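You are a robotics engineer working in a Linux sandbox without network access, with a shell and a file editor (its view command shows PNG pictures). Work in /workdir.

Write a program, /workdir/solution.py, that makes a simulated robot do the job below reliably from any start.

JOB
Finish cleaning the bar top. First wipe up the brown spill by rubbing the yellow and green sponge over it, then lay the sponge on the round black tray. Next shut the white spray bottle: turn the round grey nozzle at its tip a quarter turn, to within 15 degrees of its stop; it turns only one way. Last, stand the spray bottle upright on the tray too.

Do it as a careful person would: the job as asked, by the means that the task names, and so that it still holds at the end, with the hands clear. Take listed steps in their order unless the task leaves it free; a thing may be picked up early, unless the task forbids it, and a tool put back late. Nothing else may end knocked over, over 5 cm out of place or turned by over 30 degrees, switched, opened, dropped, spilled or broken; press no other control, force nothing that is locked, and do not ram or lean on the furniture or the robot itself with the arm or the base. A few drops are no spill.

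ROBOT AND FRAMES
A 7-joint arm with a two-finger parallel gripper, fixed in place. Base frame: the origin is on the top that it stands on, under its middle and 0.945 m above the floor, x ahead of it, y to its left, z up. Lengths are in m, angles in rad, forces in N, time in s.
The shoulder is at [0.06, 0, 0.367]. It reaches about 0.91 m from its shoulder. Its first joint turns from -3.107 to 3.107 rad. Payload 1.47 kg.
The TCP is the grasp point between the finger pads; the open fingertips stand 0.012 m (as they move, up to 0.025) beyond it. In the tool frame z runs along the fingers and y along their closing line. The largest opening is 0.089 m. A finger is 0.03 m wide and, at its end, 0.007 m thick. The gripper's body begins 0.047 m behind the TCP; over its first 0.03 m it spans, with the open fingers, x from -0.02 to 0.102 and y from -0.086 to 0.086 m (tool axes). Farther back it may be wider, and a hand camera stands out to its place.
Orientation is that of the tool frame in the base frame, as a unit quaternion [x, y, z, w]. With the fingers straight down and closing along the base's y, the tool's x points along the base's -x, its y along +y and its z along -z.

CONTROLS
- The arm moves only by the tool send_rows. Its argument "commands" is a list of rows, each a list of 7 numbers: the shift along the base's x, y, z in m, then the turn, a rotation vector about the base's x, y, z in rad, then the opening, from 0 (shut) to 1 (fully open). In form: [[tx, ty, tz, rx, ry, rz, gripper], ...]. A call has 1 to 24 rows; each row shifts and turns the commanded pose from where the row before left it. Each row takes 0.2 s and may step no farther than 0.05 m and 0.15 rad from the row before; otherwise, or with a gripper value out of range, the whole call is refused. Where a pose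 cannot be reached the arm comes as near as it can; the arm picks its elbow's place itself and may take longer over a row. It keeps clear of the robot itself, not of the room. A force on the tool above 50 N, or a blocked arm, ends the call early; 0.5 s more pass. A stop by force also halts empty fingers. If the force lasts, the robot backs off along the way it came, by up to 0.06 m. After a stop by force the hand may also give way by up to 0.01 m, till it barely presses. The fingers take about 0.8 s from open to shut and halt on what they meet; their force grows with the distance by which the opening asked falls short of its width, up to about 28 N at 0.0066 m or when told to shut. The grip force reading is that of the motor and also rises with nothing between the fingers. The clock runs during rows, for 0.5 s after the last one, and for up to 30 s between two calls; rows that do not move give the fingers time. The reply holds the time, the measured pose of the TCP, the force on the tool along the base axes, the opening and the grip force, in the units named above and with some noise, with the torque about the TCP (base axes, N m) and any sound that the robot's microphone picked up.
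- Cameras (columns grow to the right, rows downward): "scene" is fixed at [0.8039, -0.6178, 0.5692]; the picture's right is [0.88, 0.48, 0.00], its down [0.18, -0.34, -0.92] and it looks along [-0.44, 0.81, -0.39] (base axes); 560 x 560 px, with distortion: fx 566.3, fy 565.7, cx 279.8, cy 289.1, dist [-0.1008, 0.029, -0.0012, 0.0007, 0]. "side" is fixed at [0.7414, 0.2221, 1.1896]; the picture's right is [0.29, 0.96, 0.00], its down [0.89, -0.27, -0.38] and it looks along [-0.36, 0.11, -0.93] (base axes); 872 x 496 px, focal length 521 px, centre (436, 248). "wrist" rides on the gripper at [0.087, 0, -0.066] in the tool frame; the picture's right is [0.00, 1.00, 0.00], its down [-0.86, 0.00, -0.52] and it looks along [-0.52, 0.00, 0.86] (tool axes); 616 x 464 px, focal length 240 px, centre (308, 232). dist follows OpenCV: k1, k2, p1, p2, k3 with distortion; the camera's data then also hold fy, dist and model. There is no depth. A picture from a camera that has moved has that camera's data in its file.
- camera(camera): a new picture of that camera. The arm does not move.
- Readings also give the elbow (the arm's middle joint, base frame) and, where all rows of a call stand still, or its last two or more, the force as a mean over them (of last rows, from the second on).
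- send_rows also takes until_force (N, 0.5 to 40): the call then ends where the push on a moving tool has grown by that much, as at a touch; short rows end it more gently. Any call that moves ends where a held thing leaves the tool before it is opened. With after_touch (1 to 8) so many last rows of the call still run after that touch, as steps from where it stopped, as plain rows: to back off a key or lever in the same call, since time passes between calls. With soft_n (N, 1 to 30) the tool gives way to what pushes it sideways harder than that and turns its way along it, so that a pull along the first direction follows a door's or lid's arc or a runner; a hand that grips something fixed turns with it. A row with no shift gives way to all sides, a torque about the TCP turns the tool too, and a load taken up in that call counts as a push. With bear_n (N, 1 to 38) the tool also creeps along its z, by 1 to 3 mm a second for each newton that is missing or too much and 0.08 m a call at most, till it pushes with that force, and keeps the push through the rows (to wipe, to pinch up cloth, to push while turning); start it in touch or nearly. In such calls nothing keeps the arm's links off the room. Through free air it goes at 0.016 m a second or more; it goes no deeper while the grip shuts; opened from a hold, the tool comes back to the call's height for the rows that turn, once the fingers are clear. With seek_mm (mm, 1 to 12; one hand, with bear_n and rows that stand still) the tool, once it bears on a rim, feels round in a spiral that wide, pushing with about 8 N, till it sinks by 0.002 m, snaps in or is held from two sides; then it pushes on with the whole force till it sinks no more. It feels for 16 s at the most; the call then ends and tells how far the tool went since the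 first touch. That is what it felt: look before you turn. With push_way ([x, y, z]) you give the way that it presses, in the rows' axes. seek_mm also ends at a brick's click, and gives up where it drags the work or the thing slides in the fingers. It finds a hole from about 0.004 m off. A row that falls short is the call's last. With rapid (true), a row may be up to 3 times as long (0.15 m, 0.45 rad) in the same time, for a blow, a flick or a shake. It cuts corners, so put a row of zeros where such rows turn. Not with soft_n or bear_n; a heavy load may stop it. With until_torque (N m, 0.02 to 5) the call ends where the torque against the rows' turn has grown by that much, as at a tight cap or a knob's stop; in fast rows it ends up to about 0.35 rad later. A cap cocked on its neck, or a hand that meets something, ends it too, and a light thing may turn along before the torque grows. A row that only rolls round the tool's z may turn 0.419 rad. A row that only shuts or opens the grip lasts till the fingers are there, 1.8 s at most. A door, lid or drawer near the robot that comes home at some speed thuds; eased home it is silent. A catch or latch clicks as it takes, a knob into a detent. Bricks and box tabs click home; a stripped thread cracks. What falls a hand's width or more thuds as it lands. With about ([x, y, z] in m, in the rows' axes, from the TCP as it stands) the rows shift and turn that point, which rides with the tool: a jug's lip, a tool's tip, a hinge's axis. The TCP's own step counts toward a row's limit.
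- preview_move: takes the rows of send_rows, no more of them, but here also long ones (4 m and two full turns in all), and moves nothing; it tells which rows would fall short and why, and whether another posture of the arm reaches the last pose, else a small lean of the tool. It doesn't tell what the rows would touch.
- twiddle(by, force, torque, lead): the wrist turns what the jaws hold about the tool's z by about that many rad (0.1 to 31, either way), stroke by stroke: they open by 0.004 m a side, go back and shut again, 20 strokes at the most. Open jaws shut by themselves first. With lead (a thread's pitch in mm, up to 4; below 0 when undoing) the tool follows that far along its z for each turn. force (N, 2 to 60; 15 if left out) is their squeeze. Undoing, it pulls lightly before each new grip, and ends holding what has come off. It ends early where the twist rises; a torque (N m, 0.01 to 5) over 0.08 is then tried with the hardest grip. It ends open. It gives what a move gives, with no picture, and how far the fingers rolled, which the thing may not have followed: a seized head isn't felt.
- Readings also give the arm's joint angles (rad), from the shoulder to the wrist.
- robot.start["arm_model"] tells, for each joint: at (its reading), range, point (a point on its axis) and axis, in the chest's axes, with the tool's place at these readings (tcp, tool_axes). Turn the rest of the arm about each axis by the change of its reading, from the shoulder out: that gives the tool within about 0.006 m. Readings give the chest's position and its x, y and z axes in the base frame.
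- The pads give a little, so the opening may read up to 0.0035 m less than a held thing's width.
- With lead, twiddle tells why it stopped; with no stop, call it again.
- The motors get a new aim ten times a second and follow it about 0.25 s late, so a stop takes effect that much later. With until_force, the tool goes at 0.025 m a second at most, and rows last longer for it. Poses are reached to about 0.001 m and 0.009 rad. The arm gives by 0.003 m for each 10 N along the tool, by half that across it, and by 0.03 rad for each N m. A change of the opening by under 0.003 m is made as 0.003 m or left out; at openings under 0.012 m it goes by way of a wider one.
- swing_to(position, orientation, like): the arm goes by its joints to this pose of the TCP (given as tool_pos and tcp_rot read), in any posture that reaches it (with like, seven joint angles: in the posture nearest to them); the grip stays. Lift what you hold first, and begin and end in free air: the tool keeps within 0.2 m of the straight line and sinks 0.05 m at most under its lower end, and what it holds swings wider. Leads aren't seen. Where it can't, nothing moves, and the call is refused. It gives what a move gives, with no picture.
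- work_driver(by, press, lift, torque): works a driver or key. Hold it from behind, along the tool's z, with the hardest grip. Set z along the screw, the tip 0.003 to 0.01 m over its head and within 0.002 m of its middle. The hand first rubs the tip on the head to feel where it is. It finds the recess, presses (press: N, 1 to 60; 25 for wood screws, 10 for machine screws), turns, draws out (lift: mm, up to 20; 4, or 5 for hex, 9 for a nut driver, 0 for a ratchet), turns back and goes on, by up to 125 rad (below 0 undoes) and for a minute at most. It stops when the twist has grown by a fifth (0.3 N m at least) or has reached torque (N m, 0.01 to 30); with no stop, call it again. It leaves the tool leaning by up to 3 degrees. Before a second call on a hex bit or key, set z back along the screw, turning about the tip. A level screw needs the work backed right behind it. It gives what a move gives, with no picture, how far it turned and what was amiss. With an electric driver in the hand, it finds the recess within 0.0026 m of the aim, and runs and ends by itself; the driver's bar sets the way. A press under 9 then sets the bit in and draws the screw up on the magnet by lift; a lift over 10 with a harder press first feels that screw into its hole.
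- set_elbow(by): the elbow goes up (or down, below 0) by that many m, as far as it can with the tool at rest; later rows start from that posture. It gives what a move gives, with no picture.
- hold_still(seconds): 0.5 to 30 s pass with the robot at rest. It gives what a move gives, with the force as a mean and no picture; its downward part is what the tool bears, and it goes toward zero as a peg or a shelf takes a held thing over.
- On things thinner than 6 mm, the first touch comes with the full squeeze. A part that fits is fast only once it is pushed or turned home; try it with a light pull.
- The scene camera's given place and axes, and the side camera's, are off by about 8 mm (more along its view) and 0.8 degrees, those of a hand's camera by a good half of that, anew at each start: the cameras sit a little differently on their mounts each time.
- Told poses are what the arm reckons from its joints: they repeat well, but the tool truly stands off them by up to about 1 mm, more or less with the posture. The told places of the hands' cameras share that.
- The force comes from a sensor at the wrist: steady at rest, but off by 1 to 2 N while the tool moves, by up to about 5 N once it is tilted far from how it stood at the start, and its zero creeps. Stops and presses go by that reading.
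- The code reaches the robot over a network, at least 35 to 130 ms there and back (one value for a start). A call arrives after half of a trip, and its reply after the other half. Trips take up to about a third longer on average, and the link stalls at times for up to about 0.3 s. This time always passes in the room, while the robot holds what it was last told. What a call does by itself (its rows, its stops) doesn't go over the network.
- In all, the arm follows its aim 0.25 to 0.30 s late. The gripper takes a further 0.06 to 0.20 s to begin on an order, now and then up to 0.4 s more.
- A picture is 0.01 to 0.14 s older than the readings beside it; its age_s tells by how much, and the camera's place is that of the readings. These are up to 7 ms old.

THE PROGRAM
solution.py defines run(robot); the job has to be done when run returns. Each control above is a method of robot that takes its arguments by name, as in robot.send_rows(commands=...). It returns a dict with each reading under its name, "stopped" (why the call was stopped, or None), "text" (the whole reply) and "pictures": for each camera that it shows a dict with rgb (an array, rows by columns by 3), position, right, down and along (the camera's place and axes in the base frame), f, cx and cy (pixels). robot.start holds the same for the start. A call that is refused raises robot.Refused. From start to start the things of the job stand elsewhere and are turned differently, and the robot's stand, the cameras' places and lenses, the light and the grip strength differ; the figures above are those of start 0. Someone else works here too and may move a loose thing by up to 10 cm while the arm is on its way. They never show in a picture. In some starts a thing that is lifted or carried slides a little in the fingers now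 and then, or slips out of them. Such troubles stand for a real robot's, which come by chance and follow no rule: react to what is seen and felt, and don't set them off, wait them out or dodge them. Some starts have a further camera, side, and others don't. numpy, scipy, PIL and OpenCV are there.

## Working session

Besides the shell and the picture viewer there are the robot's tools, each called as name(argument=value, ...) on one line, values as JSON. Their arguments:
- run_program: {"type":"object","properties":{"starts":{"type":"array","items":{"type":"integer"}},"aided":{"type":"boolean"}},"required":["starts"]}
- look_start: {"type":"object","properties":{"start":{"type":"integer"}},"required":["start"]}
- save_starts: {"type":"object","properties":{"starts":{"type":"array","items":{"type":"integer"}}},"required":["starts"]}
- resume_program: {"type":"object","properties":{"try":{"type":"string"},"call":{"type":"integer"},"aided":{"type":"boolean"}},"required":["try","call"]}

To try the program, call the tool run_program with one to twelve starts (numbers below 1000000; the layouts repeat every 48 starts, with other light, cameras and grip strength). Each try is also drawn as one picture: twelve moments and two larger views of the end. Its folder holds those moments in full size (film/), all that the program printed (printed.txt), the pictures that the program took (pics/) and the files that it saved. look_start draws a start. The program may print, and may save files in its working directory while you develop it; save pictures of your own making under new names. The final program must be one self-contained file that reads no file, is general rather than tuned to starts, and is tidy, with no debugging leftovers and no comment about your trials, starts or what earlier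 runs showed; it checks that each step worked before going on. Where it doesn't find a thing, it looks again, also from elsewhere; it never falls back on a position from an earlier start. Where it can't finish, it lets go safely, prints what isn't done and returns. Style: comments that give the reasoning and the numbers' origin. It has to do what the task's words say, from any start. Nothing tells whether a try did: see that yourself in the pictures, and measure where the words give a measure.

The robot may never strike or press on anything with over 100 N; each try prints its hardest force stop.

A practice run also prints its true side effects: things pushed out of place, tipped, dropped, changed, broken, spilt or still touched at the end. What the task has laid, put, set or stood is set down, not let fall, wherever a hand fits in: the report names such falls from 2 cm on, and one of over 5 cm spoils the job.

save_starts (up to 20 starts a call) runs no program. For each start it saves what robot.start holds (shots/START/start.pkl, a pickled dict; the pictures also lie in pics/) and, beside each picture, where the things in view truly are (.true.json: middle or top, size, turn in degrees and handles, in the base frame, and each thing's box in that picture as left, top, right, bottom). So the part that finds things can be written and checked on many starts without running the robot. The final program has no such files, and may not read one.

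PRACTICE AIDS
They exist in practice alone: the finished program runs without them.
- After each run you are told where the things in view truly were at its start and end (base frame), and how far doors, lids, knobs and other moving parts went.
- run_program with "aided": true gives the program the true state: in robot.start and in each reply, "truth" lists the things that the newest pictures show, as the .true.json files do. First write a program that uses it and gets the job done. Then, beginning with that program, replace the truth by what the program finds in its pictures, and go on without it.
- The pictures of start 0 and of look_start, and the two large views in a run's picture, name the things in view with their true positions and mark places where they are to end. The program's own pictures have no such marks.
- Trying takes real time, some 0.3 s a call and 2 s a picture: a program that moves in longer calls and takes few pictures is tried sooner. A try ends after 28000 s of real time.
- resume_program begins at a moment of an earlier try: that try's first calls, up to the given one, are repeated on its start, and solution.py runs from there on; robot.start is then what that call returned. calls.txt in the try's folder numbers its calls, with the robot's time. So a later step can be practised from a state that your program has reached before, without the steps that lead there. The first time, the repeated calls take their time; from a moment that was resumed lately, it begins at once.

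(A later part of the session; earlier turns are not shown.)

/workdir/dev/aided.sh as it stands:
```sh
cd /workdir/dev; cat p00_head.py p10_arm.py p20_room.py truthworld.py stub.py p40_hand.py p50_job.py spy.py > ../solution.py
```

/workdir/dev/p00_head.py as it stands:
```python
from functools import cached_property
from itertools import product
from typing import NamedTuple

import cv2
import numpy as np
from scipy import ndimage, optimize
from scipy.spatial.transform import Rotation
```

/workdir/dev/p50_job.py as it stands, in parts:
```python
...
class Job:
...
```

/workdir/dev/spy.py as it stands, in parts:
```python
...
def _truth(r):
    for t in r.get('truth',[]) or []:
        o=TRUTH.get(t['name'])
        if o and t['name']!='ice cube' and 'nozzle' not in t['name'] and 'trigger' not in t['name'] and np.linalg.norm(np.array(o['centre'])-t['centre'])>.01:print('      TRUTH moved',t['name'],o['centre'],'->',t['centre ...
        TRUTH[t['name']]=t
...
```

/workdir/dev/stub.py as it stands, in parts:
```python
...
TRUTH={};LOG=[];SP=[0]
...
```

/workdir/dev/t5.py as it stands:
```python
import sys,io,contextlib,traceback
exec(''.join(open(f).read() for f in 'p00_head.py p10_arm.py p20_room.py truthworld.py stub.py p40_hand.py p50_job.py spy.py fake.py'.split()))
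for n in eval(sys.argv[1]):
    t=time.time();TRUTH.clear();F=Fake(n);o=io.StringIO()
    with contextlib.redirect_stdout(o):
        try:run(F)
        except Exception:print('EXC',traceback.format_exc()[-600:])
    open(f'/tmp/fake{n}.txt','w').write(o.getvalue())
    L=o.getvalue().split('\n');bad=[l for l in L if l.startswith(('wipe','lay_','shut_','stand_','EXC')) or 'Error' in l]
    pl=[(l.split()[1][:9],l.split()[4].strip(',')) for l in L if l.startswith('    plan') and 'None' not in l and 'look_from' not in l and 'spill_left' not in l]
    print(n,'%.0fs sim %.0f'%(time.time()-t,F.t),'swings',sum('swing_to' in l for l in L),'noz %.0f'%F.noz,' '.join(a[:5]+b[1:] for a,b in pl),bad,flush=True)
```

```bash
cd /workdir; grep -h "TRUTH\|^wipe\|^lay\|^shut\|^stand" runs/008_*/printed.txt | cut -c1-160; grep -v "swing_to" runs/008_start1/printed.txt | cut -c1-210 | head -90
```

```text
      TRUTH moved paper straw [0.33, -0.419, 0.108] -> [0.339, -0.408, 0.108] 95
      TRUTH moved paper straw [0.339, -0.408, 0.108] -> [0.322, -0.423, 0.108] 92
      TRUTH moved paper straw [0.322, -0.423, 0.108] -> [0.342, -0.395, 0.108] 95
      TRUTH moved paper straw [0.342, -0.395, 0.108] -> [0.313, -0.425, 0.108] 88
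      TRUTH moved paper straw [0.304, -0.424, 0.108] -> [0.33, -0.419, 0.108] 95
      TRUTH moved paper straw [0.33, -0.419, 0.108] -> [0.339, -0.408, 0.108] 95
      TRUTH moved paper straw [0.339, -0.408, 0.108] -> [0.322, -0.423, 0.108] 92
      TRUTH moved paper straw [0.322, -0.423, 0.108] -> [0.342, -0.395, 0.108] 95
      TRUTH moved paper straw [0.342, -0.395, 0.108] -> [0.313, -0.425, 0.108] 88
      TRUTH moved paper straw [0.304, -0.424, 0.108] -> [0.33, -0.419, 0.108] 95
      TRUTH moved paper straw [0.33, -0.419, 0.108] -> [0.339, -0.408, 0.108] 95
      TRUTH moved paper straw [0.339, -0.408, 0.108] -> [0.322, -0.423, 0.108] 92
      TRUTH moved paper straw [0.322, -0.423, 0.108] -> [0.342, -0.395, 0.108] 95
      TRUTH moved paper straw [0.342, -0.395, 0.108] -> [0.313, -0.425, 0.108] 88
      TRUTH moved sponge [0.611, 0.529, 0.017] -> [0.61, 0.529, 0.048] 
      TRUTH moved sponge [0.61, 0.529, 0.048] -> [0.498, 0.428, 0.051] 
      TRUTH moved sponge [0.498, 0.428, 0.051] -> [0.456, 0.39, 0.052] 
      TRUTH moved sponge [0.456, 0.39, 0.052] -> [0.453, 0.389, 0.027] 
      TRUTH moved sponge [0.455, 0.39, 0.018] -> [0.476, 0.425, 0.016] 
      TRUTH moved sponge [0.48, 0.429, 0.016] -> [0.451, 0.394, 0.016] 
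      TRUTH moved sponge [0.451, 0.394, 0.016] -> [0.454, 0.389, 0.048] 
      TRUTH moved sponge [0.454, 0.389, 0.048] -> [0.372, 0.474, 0.133] 
      TRUTH moved sponge [0.372, 0.473, 0.133] -> [0.471, 0.406, 0.132] 
      TRUTH moved sponge [0.471, 0.406, 0.133] -> [0.707, 0.188, 0.052] 
      TRUTH moved sponge [0.707, 0.188, 0.051] -> [0.708, 0.187, 0.031] 
      TRUTH moved sponge [0.708, 0.187, 0.031] -> [0.709, 0.187, 0.021] 
      TRUTH moved spray bottle [0.313, 0.316, 0.135] -> [0.314, 0.316, 0.175] 0
      TRUTH moved spray bottle [0.314, 0.316, 0.175] -> [0.563, 0.186, 0.176] 0
      TRUTH moved spray bottle [0.563, 0.186, 0.176] -> [0.563, 0.185, 0.151] 0
      TRUTH moved spray bottle [0.563, 0.185, 0.151] -> [0.563, 0.186, 0.139] 0
      TRUTH moved paper straw [0.33, -0.419, 0.108] -> [0.339, -0.408, 0.108] 95
      TRUTH moved paper straw [0.339, -0.408, 0.108] -> [0.322, -0.423, 0.108] 92
      TRUTH moved paper straw [0.313, -0.425, 0.108] -> [0.342, -0.395, 0.108] 95
      TRUTH moved paper straw [0.342, -0.395, 0.108] -> [0.304, -0.424, 0.108] 85
      TRUTH moved paper straw [0.304, -0.424, 0.108] -> [0.33, -0.419, 0.108] 95
      TRUTH moved paper straw [0.33, -0.419, 0.108] -> [0.339, -0.408, 0.108] 95
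      TRUTH moved paper straw [0.339, -0.408, 0.108] -> [0.322, -0.423, 0.108] 92
      TRUTH moved paper straw [0.313, -0.425, 0.108] -> [0.342, -0.395, 0.108] 95
      TRUTH moved paper straw [0.342, -0.395, 0.108] -> [0.304, -0.424, 0.108] 85
      TRUTH moved paper straw [0.304, -0.424, 0.108] -> [0.33, -0.419, 0.108] 95
      TRUTH moved paper straw [0.33, -0.419, 0.108] -> [0.339, -0.408, 0.108] 95
      TRUTH moved paper straw [0.339, -0.408, 0.108] -> [0.322, -0.423, 0.108] 92
      TRUTH moved paper straw [0.313, -0.425, 0.108] -> [0.342, -0.395, 0.108] 95
      TRUTH moved paper straw [0.342, -0.395, 0.108] -> [0.304, -0.424, 0.108] 85
      TRUTH moved sponge [0.503, 0.632, 0.016] -> [0.481, 0.579, 0.016] 
      TRUTH moved sponge [0.481, 0.578, 0.016] -> [0.479, 0.576, 0.046] 
      TRUTH moved sponge [0.479, 0.576, 0.046] -> [0.428, 0.512, 0.051] 
      TRUTH moved sponge [0.428, 0.512, 0.051] -> [0.427, 0.513, 0.026] 
      TRUTH moved sponge [0.428, 0.513, 0.017] -> [0.395, 0.492, 0.016] 
      TRUTH moved sponge [0.388, 0.491, 0.016] -> [0.431, 0.51, 0.016] 
      TRUTH moved sponge [0.431, 0.51, 0.016] -> [0.427, 0.512, 0.047] 
      TRUTH moved sponge [0.427, 0.512, 0.047] -> [0.526, 0.435, 0.085] 
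      TRUTH moved sponge [0.526, 0.435, 0.085] -> [0.496, 0.487, 0.085] 
      TRUTH moved sponge [0.497, 0.487, 0.085] -> [0.693, 0.228, 0.05] 
      TRUTH moved sponge [0.693, 0.228, 0.05] -> [0.711, 0.206, 0.049] 
      TRUTH moved sponge [0.711, 0.205, 0.05] -> [0.711, 0.205, 0.03] 
      TRUTH moved spray bottle [0.275, 0.245, 0.135] -> [0.277, 0.245, 0.174] 0
      TRUTH moved spray bottle [0.277, 0.245, 0.174] -> [0.572, 0.174, 0.176] 1
      TRUTH moved spray bottle [0.571, 0.173, 0.175] -> [0.572, 0.173, 0.151] 0
      TRUTH moved spray bottle [0.572, 0.173, 0.151] -> [0.572, 0.173, 0.139] 0
      TRUTH moved paper straw [0.33, -0.419, 0.108] -> [0.339, -0.408, 0.108] 95
      TRUTH moved paper straw [0.339, -0.408, 0.108] -> [0.322, -0.423, 0.108] 92
      TRUTH moved paper straw [0.313, -0.425, 0.108] -> [0.342, -0.395, 0.108] 95
      TRUTH moved paper straw [0.342, -0.395, 0.108] -> [0.304, -0.424, 0.108] 85
      TRUTH moved paper straw [0.304, -0.424, 0.108] -> [0.33, -0.419, 0.108] 95
      TRUTH moved paper straw [0.33, -0.419, 0.108] -> [0.339, -0.408, 0.108] 95
      TRUTH moved paper straw [0.339, -0.408, 0.108] -> [0.322, -0.423, 0.108] 92
      TRUTH moved paper straw [0.313, -0.425, 0.108] -> [0.342, -0.395, 0.108] 95
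      TRUTH moved paper straw [0.342, -0.395, 0.108] -> [0.304, -0.424, 0.108] 85
      TRUTH moved paper straw [0.304, -0.424, 0.108] -> [0.33, -0.419, 0.108] 95
      TRUTH moved paper straw [0.33, -0.419, 0.108] -> [0.339, -0.408, 0.108] 95
      TRUTH moved paper straw [0.339, -0.408, 0.108] -> [0.322, -0.423, 0.108] 92
      TRUTH moved paper straw [0.313, -0.425, 0.108] -> [0.342, -0.395, 0.108] 95
      TRUTH moved paper straw [0.342, -0.395, 0.108] -> [0.304, -0.424, 0.108] 85
      TRUTH moved sponge [0.587, 0.63, 0.016] -> [0.532, 0.567, 0.016] 
      TRUTH moved sponge [0.531, 0.567, 0.016] -> [0.529, 0.568, 0.047] 
      TRUTH moved sponge [0.529, 0.568, 0.047] -> [0.49, 0.446, 0.052] 
      TRUTH moved sponge [0.49, 0.446, 0.052] -> [0.491, 0.447, 0.027] 
      TRUTH moved sponge [0.491, 0.447, 0.027] -> [0.491, 0.446, 0.017] 
      TRUTH moved sponge [0.491, 0.446, 0.017] -> [0.473, 0.481, 0.016] 
      TRUTH moved sponge [0.47, 0.488, 0.016] -> [0.487, 0.446, 0.016] 
      TRUTH moved sponge [0.487, 0.446, 0.016] -> [0.49, 0.446, 0.049] 
      TRUTH moved sponge [0.49, 0.446, 0.049] -> [0.42, 0.33, 0.071] 
      TRUTH moved sponge [0.421, 0.329, 0.071] -> [0.526, 0.381, 0.071] 
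      TRUTH moved sponge [0.527, 0.381, 0.071] -> [0.712, 0.22, 0.052] 
      TRUTH moved sponge [0.712, 0.22, 0.052] -> [0.711, 0.219, 0.031] 
      TRUTH moved spray bottle [0.204, 0.182, 0.135] -> [0.206, 0.183, 0.174] 0
      TRUTH moved spray bottle [0.206, 0.183, 0.174] -> [0.578, 0.213, 0.175] 1
      TRUTH moved spray bottle [0.577, 0.213, 0.175] -> [0.579, 0.212, 0.15] 1
      TRUTH moved spray bottle [0.579, 0.212, 0.15] -> [0.579, 0.214, 0.139] 1
      TRUTH moved pour spout [0.818, -0.54, 0.301] -> [0.92, -0.49, 0.307] 0
      TRUTH moved sponge [0.81, 0.021, 0.017] -> [0.807, 0.02, 0.048] 
      TRUTH moved sponge [0.807, 0.02, 0.048] -> [0.616, -0.01, 0.052] 
      TRUTH moved sponge [0.616, -0.01, 0.052] -> [0.477, -0.031, 0.052] 
      TRUTH moved sponge [0.477, -0.031, 0.052] -> [0.475, -0.032, 0.027] 
      TRUTH moved sponge [0.475, -0.032, 0.027] -> [0.476, -0.032, 0.017] 
      TRUTH moved sponge [0.476, -0.032, 0.017] -> [0.515, -0.038, 0.016] 
      TRUTH moved sponge [0.521, -0.04, 0.016] -> [0.477, -0.027, 0.016] 
      TRUTH moved sponge [0.477, -0.027, 0.016] -> [0.475, -0.032, 0.05] 
      TRUTH moved sponge [0.475, -0.032, 0.05] -> [0.523, 0.078, 0.132] 
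      TRUTH moved sponge [0.523, 0.077, 0.132] -> [0.496, -0.04, 0.132] 
      TRUTH moved sponge [0.497, -0.04, 0.132] -> [0.521, -0.3, 0.051] 
      TRUTH moved sponge [0.521, -0.3, 0.051] -> [0.528, -0.369, 0.052] 
      TRUTH moved sponge [0.528, -0.369, 0.051] -> [0.528, -0.369, 0.031] 
      TRUTH moved spray bottle [0.347, 0.07, 0.135] -> [0.348, 0.069, 0.176] 1
      TRUTH moved spray bottle [0.348, 0.069, 0.176] -> [0.521, -0.224, 0.175] 0
      TRUTH moved spray bottle [0.521, -0.224, 0.175] -> [0.521, -0.225, 0.151] 1
      TRUTH moved spray bottle [0.521, -0.225, 0.151] -> [0.521, -0.225, 0.139] 0
1 sweep<survey send_rows t 1.0 [0.3013, 0.4405, 0.52] F [0.0, 0.0, -0.3] gap 0.0889 0.0   
5 sweep<survey PIC 0
8 sweep<survey PIC 1
12 sweep<survey PIC 2
16 sweep<survey PIC 3
20 sweep<survey PIC 4
      TRUTH moved paper straw [0.33, -0.419, 0.108] -> [0.339, -0.408, 0.108] 95
      TRUTH moved paper straw [0.339, -0.408, 0.108] -> [0.322, -0.423, 0.108] 92
      TRUTH moved paper straw [0.313, -0.425, 0.108] -> [0.342, -0.395, 0.108] 95
      TRUTH moved paper straw [0.342, -0.395, 0.108] -> [0.304, -0.424, 0.108] 85
      TRUTH moved paper straw [0.304, -0.424, 0.108] -> [0.33, -0.419, 0.108] 95
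      TRUTH moved paper straw [0.33, -0.419, 0.108] -> [0.339, -0.408, 0.108] 95
      TRUTH moved paper straw [0.339, -0.408, 0.108] -> [0.322, -0.423, 0.108] 92
      TRUTH moved paper straw [0.313, -0.425, 0.108] -> [0.342, -0.395, 0.108] 95
      TRUTH moved paper straw [0.342, -0.395, 0.108] -> [0.304, -0.424, 0.108] 85
      TRUTH moved paper straw [0.304, -0.424, 0.108] -> [0.33, -0.419, 0.108] 95
      TRUTH moved paper straw [0.33, -0.419, 0.108] -> [0.339, -0.408, 0.108] 95
      TRUTH moved paper straw [0.339, -0.408, 0.108] -> [0.322, -0.423, 0.108] 92
      TRUTH moved paper straw [0.313, -0.425, 0.108] -> [0.342, -0.395, 0.108] 95
      TRUTH moved paper straw [0.342, -0.395, 0.108] -> [0.304, -0.424, 0.108] 85
24 sweep<survey PIC 5
27 sweep<survey PIC 6
30 sweep<survey PIC 7
33 sweep<survey PIC 8
36 sweep<survey PIC 9
    plan plan_pickup 170 None 0.0s
    plan plan_pickup 170 None 0.0s
    plan plan_pickup 170 (45, 0.05, array([0.842, 1.208, 0.048, 0.824, 0.242, 1.097, 1.558])) 0.3s
    plan press_and_draw 120 (3, 0.055, array([ 0.914,  1.149,  0.078,  1.062, -0.122,  0.497,  0.062])) 0.5s
37 press_and_draw<drag_sponge<take_sponge send_rows t 41.3 [0.4132, 0.4934, 0.5378] F [-0.2, 0.0, -0.2] gap 0.0252 0.0   
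41 see_sponge<press_and_draw<drag_sponge PIC 10
42 press_and_draw<drag_sponge<take_sponge send_rows t 47.8 [0.5077, 0.6422, 0.0727] F [-0.5, 0.5, -0.1] gap 0.0252 0.0   
43 press_and_draw<drag_sponge<take_sponge send_rows t 49.7 [0.5077, 0.6418, 0.0585] F [-0.3, 0.4, 2.0] gap 0.0252 0.1  stopped in row 6: the force on the tool changed by as much as was aske 
      TRUTH moved sponge [0.503, 0.632, 0.016] -> [0.481, 0.579, 0.016] 
44 press_and_draw<drag_sponge<take_sponge send_rows t 51.7 [0.485, 0.5862, 0.0564] F [0.3, 1.1, 2.9] gap 0.0252 0.1   
45 press_and_draw<drag_sponge<take_sponge send_rows t 53.0 [0.4847, 0.5848, 0.1041] F [-0.3, -0.1, 0.0] gap 0.0252 0.1   
47 see_sponge<press_and_draw<drag_sponge PIC 11
    plan plan_pickup 170 (62, 0.055, array([ 0.653,  1.223,  0.456,  0.88 , -0.189,  1.07 , -1.434])) 0.4s
48 take_sponge<wipe send_rows t 56.5 [0.4848, 0.5849, 0.1042] F [-0.1, -0.2, -0.1] gap 0.0889 0.1   
51 see_sponge<take_sponge<wipe PIC 12
52 take_sponge<wipe send_rows t 61.1 [0.4825, 0.5744, 0.0755] F [-0.2, -0.4, -0.5] gap 0.0889 0.1   
53 take_sponge<wipe send_rows t 63.3 [0.4823, 0.5752, 0.0371] F [0.0, -0.1, 0.2] gap 0.0889 0.1   
54 take_sponge<wipe send_rows t 64.9 [0.4836, 0.5753, 0.04] F [-0.4, 0.0, 4.4] gap 0.0418 8.7   
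      TRUTH moved sponge [0.481, 0.578, 0.016] -> [0.479, 0.576, 0.046] 
55 take_sponge<wipe send_rows t 66.3 [0.4815, 0.5735, 0.0741] F [-0.3, -0.1, -0.5] gap 0.0407 6.1   
    plan carry_sponge 17 (11, 0.055, array([ 0.665,  1.272,  0.445,  0.859, -0.192,  1.045, -1.443])) 0.0s
      TRUTH moved sponge [0.479, 0.576, 0.046] -> [0.428, 0.512, 0.051] 
56 carry_sponge<wipe send_rows t 70.3 [0.4312, 0.5143, 0.079] F [-0.2, -0.1, -0.2] gap 0.0407 5.9   
      TRUTH moved sponge [0.428, 0.512, 0.051] -> [0.427, 0.513, 0.026] 
57 wipe send_rows t 71.3 [0.4301, 0.515, 0.0538] F [0.1, 0.2, 0.3] gap 0.0407 6.7   
58 wipe send_rows t 73.0 [0.4314, 0.5151, 0.0432] F [-0.1, 0.0, 2.1] gap 0.041 7.2  stopped in row 6: the force on the tool changed by as much as was aske 
      TRUTH moved sponge [0.428, 0.513, 0.017] -> [0.395, 0.492, 0.016] 
59 wipe send_rows t 78.4 [0.397, 0.4937, 0.038] F [2.0, 0.3, 5.4] gap 0.0421 8.6   
60 wipe send_rows t 83.8 [0.393, 0.4939, 0.0365] F [-2.5, -1.6, 6.5] gap 0.0421 8.8   
      TRUTH moved sponge [0.388, 0.491, 0.016] -> [0.431, 0.51, 0.016] 
61 wipe send_rows t 89.2 [0.4332, 0.5132, 0.0374] F [0.7, -2.0, 5.9] gap 0.0421 8.2   
      TRUTH moved sponge [0.431, 0.51, 0.016] -> [0.427, 0.512, 0.047] 
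62 wipe send_rows t 90.6 [0.4307, 0.5143, 0.0757] F [-0.1, -0.2, -0.5] gap 0.0407 6.7   
    plan spill_left 6 (0, 0.055, array([ 0.62 ,  1.208,  0.579,  0.984, -0.452,  1.314, -2.552])) 0.0s
      TRUTH moved sponge [0.427, 0.512, 0.047] -> [0.526, 0.435, 0.085] 
63 spill_left<wipe send_rows t 92.6 [0.529, 0.4373, 0.1132] F [-0.4, 0.4, -0.2] gap 0.0407 6.6   
65 spill_left<wipe PIC 13
    plan spill_left 6 (2, 0.055, array([ 0.485,  1.196,  0.557,  0.866, -0.45 ,  1.442, -2.747])) 0.0s
      TRUTH moved sponge [0.526, 0.435, 0.085] -> [0.496, 0.487, 0.085] 
66 spill_left<wipe send_rows t 95.0 [0.4996, 0.4895, 0.1133] F [-0.1, -0.1, -0.4] gap 0.0407 6.2   
68 spill_left<wipe PIC 14
    plan spill_left 6 (0, 0.055, array([ 0.651,  1.326,  0.545,  0.588, -0.438,  1.548, -2.714])) 0.0s
    plan carry_sponge 25 (4, 0.036, array([ 0.651,  1.326,  0.545,  0.588, -0.438,  1.548, -2.714])) 0.0s
      TRUTH moved sponge [0.497, 0.487, 0.085] -> [0.693, 0.228, 0.05] 
69 carry_sponge<lay_sponge send_rows t 101.7 [0.6956, 0.2259, 0.0785] F [-0.3, 0.0, -0.5] gap 0.0407 5.9   
      TRUTH moved sponge [0.693, 0.228, 0.05] -> [0.711, 0.206, 0.049] 
70 carry_sponge<lay_sponge send_rows t 102.7 [0.7132, 0.2033, 0.0779] F [-0.1, -0.2, -0.4] gap 0.0407 6.3   
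72 see_tray<lay_sponge PIC 15
      TRUTH moved sponge [0.711, 0.205, 0.05] -> [0.711, 0.205, 0.03] 
73 lay_sponge send_rows t 104.8 [0.7135, 0.2022, 0.058] F [-0.2, -0.2, -0.3] gap 0.0407 6.1   
74 lay_sponge send_rows t 106.5 [0.7131, 0.2018, 0.0485] F [0.0, 0.0, 1.3] gap 0.041 7.1  stopped in row 6: the force on the tool changed by as much as was aske 
75 lay_sponge send_rows t 108.1 [0.7123, 0.2023, 0.0487] F [-0.2, 0.1, 0.1] gap 0.0799 0.1   
76 lay_sponge send_rows t 109.5 [0.7129, 0.2017, 0.118] F [-0.4, 0.2, -0.2] gap 0.0799 0.1   
78 see_sponge<lay_sponge PIC 16
79 study_bottle<shut_nozzle send_rows t 112.0 [0.713, 0.2019, 0.1179] F [-0.3, 0.1, 0.0] gap 0.0421 0.0   
    plan look_from 360 (290, 0.055, array([ 0.531,  0.163,  0.678,  1.778, -0.299,  1.8  , -1.808])) 0.9s
83 look_from<study_bottle<shut_nozzle PIC 17
    plan look_from 360 (342, 0.055, array([-0.266, -0.103,  0.097,  2.421,  0.718,  1.639, -2.556])) 0.8s
87 look_from<study_bottle<shut_nozzle PIC 18
    plan turn_nozzle 70 (0, 0.055, array([ 0.732, -0.712,  0.188,  2.644,  0.131,  1.204, -2.68 ])) 0.2s
90 turn_nozzle<shut_nozzle send_rows t 125.3 [0.2189, 0.2235, 0.3251] F [-0.1, 0.0, -0.1] gap 0.0421 0.0   
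92 bottle_in_place<turn_nozzle<shut_nozzle PIC 19
93 turn_nozzle<shut_nozzle send_rows t 128.4 [0.2187, 0.2244, 0.2743] F [-0.3, 0.1, 0.0] gap 0.0421 0.2   
95 bottle_in_place<turn_nozzle<shut_nozzle PIC 20
96 turn_nozzle<shut_nozzle send_rows t 130.3 [0.2187, 0.2243, 0.2745] F [-0.3, -0.1, 0.2] gap 0.0421 0.1   
```

View /workdir/runs/008_start1/film.png

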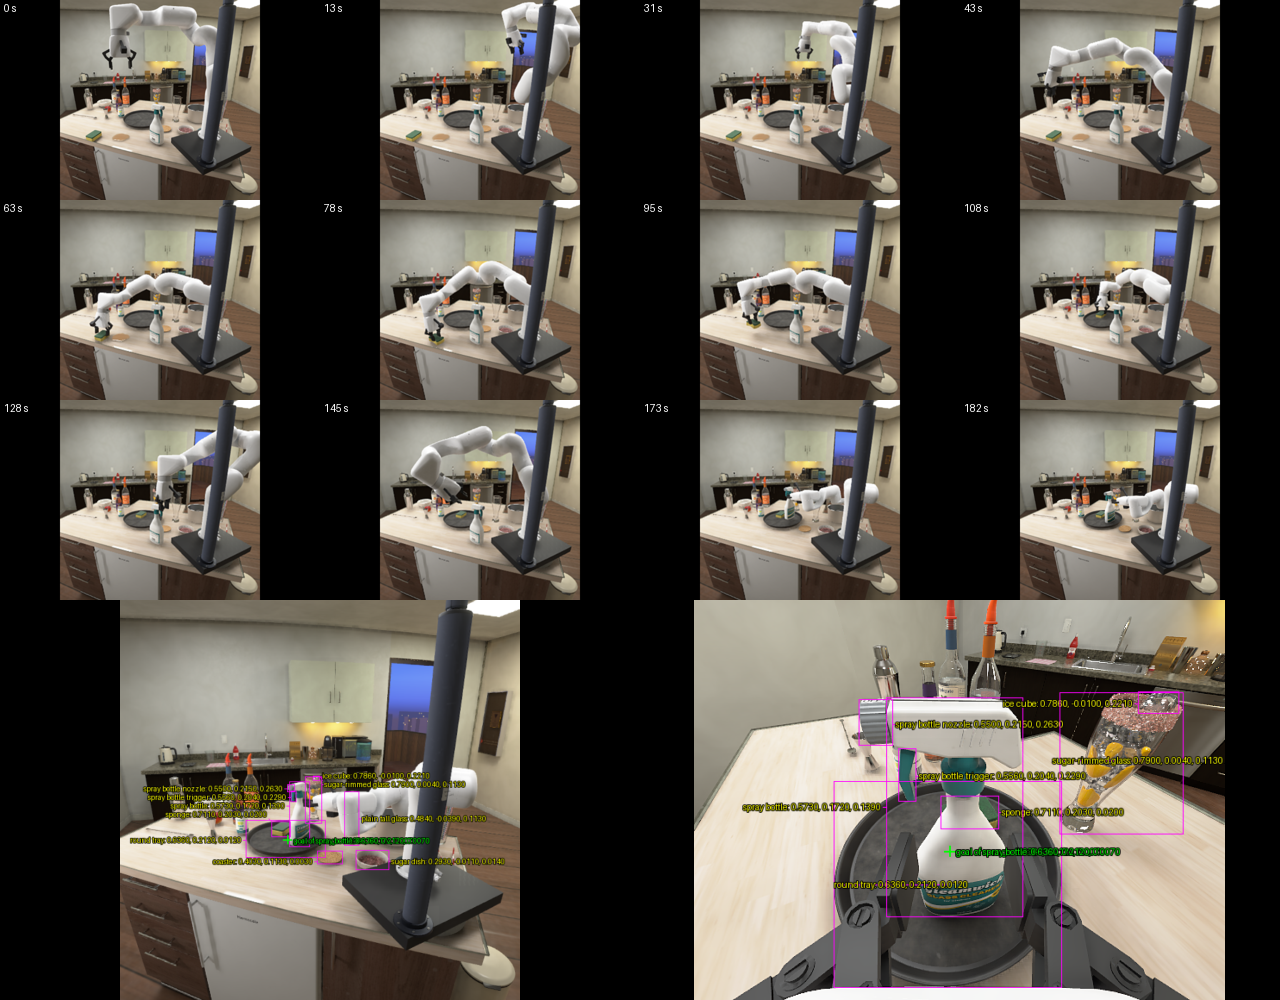

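```bash
cd /workdir/dev; python3 - <<'E'
s=open('spy.py').read()
s=s.replace("""        if o and t['name']!='ice cube' and 'nozzle' not in t['name'] and 'trigger' not in t['name'] and np.linalg.norm(np.array(o['centre'])-t['centre'])>.01:print('      TRUTH moved',t['name'],o['centre'],'->',t['centre'],t.get('tilt',''))""",
"""        if o and t['name'] in ('sponge','spray bottle','round tray','coaster','spirit measure','plain tall glass','sugar dish','lemon-lime soda can','sugar-rimmed glass') and np.linalg.norm(np.array(o['centre'])-t['centre'])>.006:print('      TRUTH moved' if JOB and (JOB[0].holds and JOB[0].holds in t['name']) else '      TRUTH LOOSE',t['name'],o['centre'],'->',t['centre'],t.get('tilt',''))""")
s=s.replace("LOG=[]\n","LOG=[];JOB=[]\n_ji=Job.__init__\ndef _j(s,r):JOB[:]=[s];_ji(s,r)\nJob.__init__=_j\n",1)
open('spy.py','w').write(s)
E
sh aided.sh; python3 t5.py '[1]'
```

```text
1 9s sim 153 swings 32 noz 0 plan_.051 press.055 plan_.055 carry.055 carry.036 turn_.055 stand.041 []
```

run_program(starts=[52,53,54,55,56,57,61,64,67,70,83,86], aided=true)

```text
start 52: the program ran to its end; ended at 187 s after 123 calls; force stops 0; side effects: none; picture: runs/009_start52/film.png
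truly, at the start (base frame, m): sponge middle [0.279, -0.135, 0.016]; round tray middle [0.636, -0.212, 0.012], turned -45.0 degrees; spray bottle nozzle middle [0.552, -0.629, 0.259], turned to 90.0 degrees (shut 0.0, open 90.0); spray bottle middle [0.599, -0.644, 0.135], turned -18.0 degrees
truly, at the end (base frame, m): sponge middle [0.64, -0.138, 0.02]; round tray middle [0.636, -0.212, 0.012], turned -45.0 degrees; spray bottle nozzle middle [0.629, -0.263, 0.263], turned to 0.0 degrees (shut 0.0, open 90.0); spray bottle middle [0.678, -0.27, 0.139], turned -8.0 degrees; spray bottle trigger middle [0.642, -0.265, 0.229], turned to -0.0 degrees (shut 0.0, open 20.0); ice cube middle [0.848, -0.075, 0.194], turned -51.0 degrees; ice cube middle [0.859, -0.062, 0.221], turned -38.0 degrees; scored flap middle [0.486, -0.062, 0.095], turned to 0.0 degrees (shut 0.0, open 80.0); sugar-rimmed glass middle [0.845, -0.058, 0.113], turned -45.0 degrees; ring pull middle [0.466, -0.053, 0.097], turned to -0.0 degrees (shut 0.0, open 85.0); lemon-lime soda can middle [0.474, -0.056, 0.05], turned -25.0 degrees; plain tall glass middle [0.888, -0.364, 0.113], turned -45.0 degrees; twist-off cap middle [0.481, 0.064, 0.226], turned -15.0 degrees; coaster middle [0.736, -0.445, 0.003], turned -37.0 degrees; peach bellini bottle middle [0.481, 0.064, 0.113], turned -15.0 degrees; peach vodka bottle middle [0.581, 0.183, 0.143], turned -21.0 degrees
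truly, parts that move: spray bottle nozzle turns from 0 (shut) to 90 (open) degrees: 90 at the start, -0 to 90 on the way, 0 at the end; spray bottle trigger turns from 0 (shut) to 20 (open) degrees: -0 at the start, -0 to -0 on the way, -0 at the end; scored flap turns from 0 (shut) to 80 (open) degrees: 0 at the start, 0 to 0 on the way, 0 at the end; ring pull turns from 0 (shut) to 85 (open) degrees: -0 at the start, -0 to -0 on the way, -0 at the end; second bar drawer unit drawer slides from 0 (shut) to 475 (open) mm: 0 at the start, 0 to 0 on the way, 0 at the end
.............................................................................................................................................................................................................................................................................................................................................................................................................................................................................................................................................................................................................................................................................................................................................................................................................................................................................................................................................................................................................................................................................................................................................................................................................................................................................................................................................................................................................................................................................................................................................................................................................................................................................................................................................................................................................................................................................................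......................................................................................................................................................................................................................................................................................................................................................................................................................................................................................................................................................................................................................................................................................................

start 53: the program ran to its end; ended at 203 s after 141 calls; force stops 0; side effects: none; picture: runs/009_start53/film.png
truly, at the start (base frame, m): sponge middle [0.274, 0.052, 0.016]; round tray middle [0.6, 0.3, 0.012], turned 0.0 degrees; spray bottle nozzle middle [0.824, -0.084, 0.259], turned to 90.0 degrees (shut 0.0, open 90.0); spray bottle middle [0.812, -0.036, 0.135], turned 104.0 degrees
truly, at the end (base frame, m): sponge middle [0.558, 0.364, 0.02]; round tray middle [0.6, 0.3, 0.012], turned 0.0 degrees; spray bottle nozzle middle [0.634, 0.193, 0.263], turned to 0.7 degrees (shut 0.0, open 90.0); spray bottle middle [0.593, 0.22, 0.139], turned 148.0 degrees; spray bottle trigger middle [0.624, 0.2, 0.229], turned to -0.0 degrees (shut 0.0, open 20.0); scored flap middle [0.388, 0.3, 0.095], turned to 0.0 degrees (shut 0.0, open 80.0); ring pull middle [0.367, 0.292, 0.097], turned to -0.0 degrees (shut 0.0, open 85.0); lemon-lime soda can middle [0.375, 0.295, 0.05], turned 20.0 degrees; coaster middle [0.835, 0.205, 0.003], turned 8.0 degrees; spirit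 measure middle [0.265, 0.215, 0.044], turned 0.0 degrees; twist-off cap middle [0.295, 0.385, 0.226], turned 30.0 degrees; peach bellini bottle middle [0.295, 0.385, 0.113], turned 30.0 degrees; plain tall glass middle [0.885, 0.37, 0.113], turned 0.0 degrees; ice cube middle [0.624, 0.549, 0.194], turned -2.0 degrees; ice cube middle [0.653, 0.546, 0.194], turned -6.0 degrees; ice cube middle [0.651, 0.563, 0.221], turned 7.0 degrees
truly, parts that move: spray bottle nozzle turns from 0 (shut) to 90 (open) degrees: 90 at the start, 0.7 to 90 on the way, 0.7 at the end; spray bottle trigger turns from 0 (shut) to 20 (open) degrees: -0 at the start, -0 to -0 on the way, -0 at the end; scored flap turns from 0 (shut) to 80 (open) degrees: 0 at the start, 0 to 0 on the way, 0 at the end; ring pull turns from 0 (shut) to 85 (open) degrees: -0 at the start, -0 to -0 on the way, -0 at the end; top bar drawer unit drawer slides from 0 (shut) to 475 (open) mm: 0 at the start, 0 to 0 on the way, 0 at the end; second bar drawer unit drawer slides from 0 (shut) to 475 (open) mm: 0 at the start, 0 to 0 on the way, 0 at the end
...............................................................................................................................................................................................................................................................................................................................................................................................................................................................................................................................................................................................................................................................................................................................................................................................................................................................................................................................................................................................................................................................................................................................................................................................................................................................................................................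....................................................................................................................................................................................................................................................................................................................................................................................................................................................................................................................................................................................................................................................................................................................................................................................................................................................................................................................................................................................................................................................................................................................................................................................................................................................................................

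start 54: the program ran to its end; ended at 208 s after 145 calls; force stops 0; side effects: none; picture: runs/009_start54/film.png
truly, at the start (base frame, m): sponge middle [0.702, 0.548, 0.016]; round tray middle [0.636, 0.212, 0.012], turned -135.0 degrees; spray bottle nozzle middle [0.184, 0.163, 0.259], turned to 90.0 degrees (shut 0.0, open 90.0); spray bottle middle [0.233, 0.163, 0.135], turned 0.0 degrees; spray bottle trigger middle [0.196, 0.163, 0.225], turned to -0.0 degrees (shut 0.0, open 20.0); plain tall glass middle [0.484, -0.039, 0.113], turned -135.0 degrees
truly, at the end (base frame, m): sponge middle [0.709, 0.221, 0.02]; round tray middle [0.636, 0.212, 0.012], turned -135.0 degrees; spray bottle nozzle middle [0.545, 0.125, 0.263], turned to 0.7 degrees (shut 0.0, open 90.0); spray bottle middle [0.583, 0.155, 0.139], turned 39.0 degrees; spray bottle trigger middle [0.555, 0.132, 0.229], turned to -0.0 degrees (shut 0.0, open 20.0); scored flap middle [0.786, 0.363, 0.095], turned to 0.0 degrees (shut 0.0, open 80.0); coaster middle [0.403, 0.113, 0.003], turned -127.0 degrees; ring pull middle [0.795, 0.383, 0.097], turned to -0.0 degrees (shut 0.0, open 85.0); lemon-lime soda can middle [0.792, 0.375, 0.05], turned -115.0 degrees; plain tall glass middle [0.484, -0.039, 0.113], turned -135.0 degrees; ice cube middle [0.786, -0.01, 0.221], turned -128.0 degrees; sugar-rimmed glass middle [0.79, 0.004, 0.113], turned -135.0 degrees; twist-off cap middle [0.912, 0.368, 0.226], turned -105.0 degrees; peach bellini bottle middle [0.912, 0.368, 0.113], turned -105.0 degrees; spirit measure middle [0.813, 0.509, 0.044], turned -135.0 degrees; sugar dish middle [0.293, -0.011, 0.014], turned -135.0 degrees
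truly, parts that move: spray bottle nozzle turns from 0 (shut) to 90 (open) degrees: 90 at the start, 0.7 to 90 on the way, 0.7 at the end; spray bottle trigger turns from 0 (shut) to 20 (open) degrees: -0 at the start, -0 to -0 on the way, -0 at the end; ring pull turns from 0 (shut) to 85 (open) degrees: -0 at the start, -0 to -0 on the way, -0 at the end; scored flap turns from 0 (shut) to 80 (open) degrees: 0 at the start, 0 to 0 on the way, 0 at the end; top bar drawer unit drawer slides from 0 (shut) to 475 (open) mm: 0 at the start, 0 to 0 on the way, 0 at the end; second bar drawer unit drawer slides from 0 (shut) to 475 (open) mm: 0 at the start, 0 to 0 on the way, 0 at the end
.......................................................................................................................................................................................................................................................................................................................................................................................................................................................................................................................................................................................................................................................................................................................................................................................................................................................................................................................................................................................................................................................................................................................................................................................................................................................................................................................................................................................................................................................................................................................................................................................................................................................................................................................................................................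............................................................................................................................................................................................................................................................................................................................................................................................................................................................................................................................................................................................................................................................................................................................................................................................................................

start 55: the program ran to its end; ended at 218 s after 142 calls; force stops 0; side effects: none; picture: runs/009_start55/film.png
truly, at the start (base frame, m): sponge middle [0.192, -0.11, 0.016]; round tray middle [0.636, -0.212, 0.012], turned -45.0 degrees; spray bottle nozzle middle [0.573, -0.628, 0.259], turned to 90.0 degrees (shut 0.0, open 90.0); spray bottle middle [0.622, -0.634, 0.135], turned -6.0 degrees; twist-off cap middle [0.481, 0.064, 0.226], turned -15.0 degrees; ring pull middle [0.466, -0.053, 0.097], turned to -0.0 degrees (shut 0.0, open 85.0); scored flap middle [0.486, -0.062, 0.095], turned to 0.0 degrees (shut 0.0, open 80.0); lemon-lime soda can middle [0.474, -0.056, 0.05], turned -25.0 degrees; pour spout middle [0.581, 0.183, 0.301], turned -21.0 degrees; peach bellini bottle middle [0.481, 0.064, 0.113], turned -15.0 degrees; spirit measure middle [0.339, -0.035, 0.044], turned -45.0 degrees
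truly, at the end (base frame, m): sponge middle [0.636, -0.137, 0.02]; round tray middle [0.636, -0.212, 0.012], turned -45.0 degrees; spray bottle nozzle middle [0.633, -0.269, 0.263], turned to 0.0 degrees (shut 0.0, open 90.0); spray bottle middle [0.682, -0.272, 0.139], turned -4.0 degrees; spray bottle trigger middle [0.645, -0.269, 0.229], turned to -0.0 degrees (shut 0.0, open 20.0); peach chunk middle [0.831, -0.082, 0.169], turned -30.0 degrees; ice cube middle [0.829, -0.053, 0.194], turned -47.0 degrees; ice cube middle [0.848, -0.075, 0.194], turned -51.0 degrees; sugar-rimmed glass middle [0.845, -0.058, 0.113], turned -45.0 degrees; scored flap middle [0.486, -0.062, 0.095], turned to 0.0 degrees (shut 0.0, open 80.0); ring pull middle [0.466, -0.053, 0.097], turned to -0.0 degrees (shut 0.0, open 85.0); lemon-lime soda can middle [0.474, -0.056, 0.05], turned -25.0 degrees; plain tall glass middle [0.888, -0.364, 0.113], turned -45.0 degrees; twist-off cap middle [0.481, 0.064, 0.226], turned -15.0 degrees; coaster middle [0.736, -0.445, 0.003], turned -37.0 degrees; peach bellini bottle middle [0.481, 0.064, 0.113], turned -15.0 degrees
truly, parts that move: spray bottle nozzle turns from 0 (shut) to 90 (open) degrees: 90 at the start, -0 to 90 on the way, 0 at the end; ring pull turns from 0 (shut) to 85 (open) degrees: -0 at the start, -0 to -0 on the way, -0 at the end; scored flap turns from 0 (shut) to 80 (open) degrees: 0 at the start, 0 to 0 on the way, 0 at the end; spray bottle trigger turns from 0 (shut) to 20 (open) degrees: -0 at the start, -0 to -0 on the way, -0 at the end; top bar drawer unit drawer slides from 0 (shut) to 475 (open) mm: 0 at the start, 0 to 0 on the way, 0 at the end; second bar drawer unit drawer slides from 0 (shut) to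 475 (open) mm: 0 at the start, 0 to 0 on the way, 0 at the end
................................................................................................................................................................................................................................................................................................................................................................................................................................................................................................................................................................................................................................................................................................................................................................................................................................................................................................................................................................................................................................................................................................................................................................................................................................................................................................................................................................................................................................................................................................................................................................................................................................................................................................................................................................................................................................................................................................................................................................................................................................................................................................................................................................................................................................................................................................................................................................................................................................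...................................................................................................................................................................

start 56: the program ran to its end; ended at 224 s after 149 calls; force stops 0; side effects: none; picture: runs/009_start56/film.png
truly, at the start (base frame, m): sponge middle [0.604, 0.663, 0.016]; round tray middle [0.636, 0.212, 0.012], turned -135.0 degrees; spray bottle nozzle middle [0.219, 0.186, 0.259], turned to 90.0 degrees (shut 0.0, open 90.0); spray bottle middle [0.24, 0.142, 0.135], turned -65.0 degrees; spray bottle trigger middle [0.225, 0.175, 0.225], turned to -0.0 degrees (shut 0.0, open 20.0)
truly, at the end (base frame, m): sponge middle [0.711, 0.225, 0.02]; round tray middle [0.636, 0.212, 0.012], turned -135.0 degrees; spray bottle nozzle middle [0.525, 0.19, 0.264], turned to 0.0 degrees (shut 0.0, open 90.0); spray bottle middle [0.571, 0.206, 0.139], turned 21.0 degrees; spray bottle trigger middle [0.537, 0.194, 0.23], turned to -0.0 degrees (shut 0.0, open 20.0); coaster middle [0.403, 0.113, 0.003], turned -127.0 degrees; scored flap middle [0.786, 0.363, 0.095], turned to 0.0 degrees (shut 0.0, open 80.0); ring pull middle [0.795, 0.383, 0.097], turned to -0.0 degrees (shut 0.0, open 85.0); plain tall glass middle [0.484, -0.039, 0.113], turned -135.0 degrees; lemon-lime soda can middle [0.792, 0.375, 0.05], turned -115.0 degrees; ice cube middle [0.773, 0.001, 0.194], turned -141.0 degrees; ice cube middle [0.796, 0.02, 0.194], turned -137.0 degrees; ice cube middle [0.786, -0.01, 0.221], turned -128.0 degrees; sugar-rimmed glass middle [0.79, 0.004, 0.113], turned -135.0 degrees; sugar dish middle [0.293, -0.011, 0.014], turned -135.0 degrees; twist-off cap middle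 [0.912, 0.368, 0.226], turned -105.0 degrees
truly, parts that move: spray bottle nozzle turns from 0 (shut) to 90 (open) degrees: 90 at the start, -0 to 90 on the way, 0 at the end; spray bottle trigger turns from 0 (shut) to 20 (open) degrees: -0 at the start, -0 to -0 on the way, -0 at the end; ring pull turns from 0 (shut) to 85 (open) degrees: -0 at the start, -0 to -0 on the way, -0 at the end; scored flap turns from 0 (shut) to 80 (open) degrees: 0 at the start, 0 to 0 on the way, 0 at the end; top bar drawer unit drawer slides from 0 (shut) to 475 (open) mm: 0 at the start, 0 to 0 on the way, 0 at the end
..................................................................................................................................................................................................................................................................................................................................................................................................................................................................................................................................................................................................................................................................................................................................................................................................................................................................................................................................................................................................................................................................................................................................................................................................................................................................................................................................................................................................................................................................................................................................................................................................................................................................................................................................................................................................................................................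.................................................................................................................................................................................................................................................................................................................................................................................................................................................................................................................................................................................................................................................................................................................................................

start 57: the program ran to its end; ended at 208 s after 146 calls; force stops 0; side effects: none; picture: runs/009_start57/film.png
truly, at the start (base frame, m): sponge middle [0.182, -0.067, 0.016]; round tray middle [0.566, -0.141, 0.012], turned -45.0 degrees; spray bottle nozzle middle [0.586, -0.591, 0.259], turned to 90.0 degrees (shut 0.0, open 90.0); spray bottle middle [0.601, -0.544, 0.135], turned 72.0 degrees
truly, at the end (base frame, m): sponge middle [0.559, -0.067, 0.02]; round tray middle [0.566, -0.141, 0.012], turned -45.0 degrees; spray bottle nozzle middle [0.615, -0.243, 0.263], turned to 0.5 degrees (shut 0.0, open 90.0); spray bottle middle [0.62, -0.194, 0.139], turned 84.0 degrees; spray bottle trigger middle [0.616, -0.231, 0.229], turned to -0.0 degrees (shut 0.0, open 20.0); scored flap middle [0.415, 0.009, 0.095], turned to 0.0 degrees (shut 0.0, open 80.0); coaster middle [0.665, -0.375, 0.003], turned -37.0 degrees; ring pull middle [0.395, 0.018, 0.097], turned to -0.0 degrees (shut 0.0, open 85.0); lemon-lime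 soda can middle [0.403, 0.014, 0.05], turned -25.0 degrees; plain tall glass middle [0.817, -0.293, 0.113], turned -45.0 degrees; ice cube middle [0.777, -0.005, 0.194], turned -51.0 degrees; ice cube middle [0.758, 0.018, 0.194], turned -47.0 degrees; ice cube middle [0.788, 0.008, 0.221], turned -38.0 degrees; ice cube middle [0.791, 0.024, 0.195], turned -51.0 degrees; sugar-rimmed glass middle [0.774, 0.013, 0.113], turned -45.0 degrees; twist-off cap middle [0.41, 0.135, 0.226], turned -15.0 degrees
truly, parts that move: spray bottle nozzle turns from 0 (shut) to 90 (open) degrees: 90 at the start, 0.5 to 90 on the way, 0.5 at the end; spray bottle trigger turns from 0 (shut) to 20 (open) degrees: -0 at the start, -0 to -0 on the way, -0 at the end; scored flap turns from 0 (shut) to 80 (open) degrees: 0 at the start, 0 to 0 on the way, 0 at the end; ring pull turns from 0 (shut) to 85 (open) degrees: -0 at the start, -0 to -0 on the way, -0 at the end
.................................................................................................................................................................................................................................................................................................................................................................................................................................................................................................................................................................................................................................................................................................................................................................................................................................................................................................................................................................................................................................................................................................................................................................................................................................................................................................................................................................................................................................................................................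..................................................................................................................................................................................................................................................................................................................................................................................................................................................................................................................................................................................................................................................................................................................................................................................................................................................................................................................................................................................................................................................................................................................

start 61: the program ran to its end; ended at 196 s after 135 calls; force stops 0; side effects: none; picture: runs/009_start61/film.png
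truly, at the start (base frame, m): sponge middle [0.534, 0.656, 0.016]; round tray middle [0.636, 0.212, 0.012], turned -135.0 degrees; spray bottle nozzle middle [0.296, 0.305, 0.259], turned to 90.0 degrees (shut 0.0, open 90.0); spray bottle middle [0.294, 0.256, 0.135], turned -92.0 degrees; plain tall glass middle [0.484, -0.039, 0.113], turned -135.0 degrees; spray bottle trigger middle [0.295, 0.292, 0.225], turned to -0.0 degrees (shut 0.0, open 20.0); ice cube middle [0.44, -0.166, 0.07], turned -102.0 degrees; ice cube middle [0.399, -0.172, 0.07], turned -127.0 degrees; ice cube middle [0.382, -0.204, 0.073], turned -136.0 degrees; ice cube middle [0.464, -0.194, 0.067], turned -141.0 degrees; ice cube middle [0.416, -0.168, 0.047], turned -166.0 degrees; ice cube middle [0.786, -0.01, 0.221], turned -128.0 degrees; ice cube middle [0.773, 0.001, 0.194], turned -141.0 degrees; ice cube middle [0.363, -0.226, 0.069], turned -98.0 degrees; ice cube middle [0.414, -0.236, 0.061], turned -69.0 degrees; ice cube middle [0.485, -0.206, 0.047], turned -117.0 degrees
truly, at the end (base frame, m): sponge middle [0.71, 0.205, 0.02]; round tray middle [0.636, 0.212, 0.012], turned -135.0 degrees; spray bottle nozzle middle [0.626, 0.175, 0.263], turned to 0.0 degrees (shut 0.0, open 90.0); spray bottle middle [0.578, 0.168, 0.139], turned -172.0 degrees; spray bottle trigger middle [0.614, 0.173, 0.229], turned to -0.0 degrees (shut 0.0, open 20.0); ice cube middle [0.773, 0.001, 0.194], turned -141.0 degrees; ice cube middle [0.796, 0.02, 0.194], turned -137.0 degrees; ice cube middle [0.786, -0.01, 0.221], turned -128.0 degrees; plain tall glass middle [0.484, -0.039, 0.113], turned -135.0 degrees; sugar-rimmed glass middle [0.79, 0.004, 0.113], turned -135.0 degrees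; coaster middle [0.403, 0.113, 0.003], turned -127.0 degrees; scored flap middle [0.786, 0.363, 0.095], turned to 0.0 degrees (shut 0.0, open 80.0); ice cube middle [0.399, -0.172, 0.07], turned -127.0 degrees; ring pull middle [0.795, 0.383, 0.097], turned to -0.0 degrees (shut 0.0, open 85.0); lemon-lime soda can middle [0.792, 0.375, 0.05], turned -115.0 degrees; sugar dish middle [0.293, -0.011, 0.014], turned -135.0 degrees
truly, parts that move: spray bottle nozzle turns from 0 (shut) to 90 (open) degrees: 90 at the start, -0 to 90 on the way, 0 at the end; spray bottle trigger turns from 0 (shut) to 20 (open) degrees: -0 at the start, -0 to -0 on the way, -0 at the end; ring pull turns from 0 (shut) to 85 (open) degrees: -0 at the start, -0 to -0 on the way, -0 at the end; scored flap turns from 0 (shut) to 80 (open) degrees: 0 at the start, 0 to 0 on the way, 0 at the end
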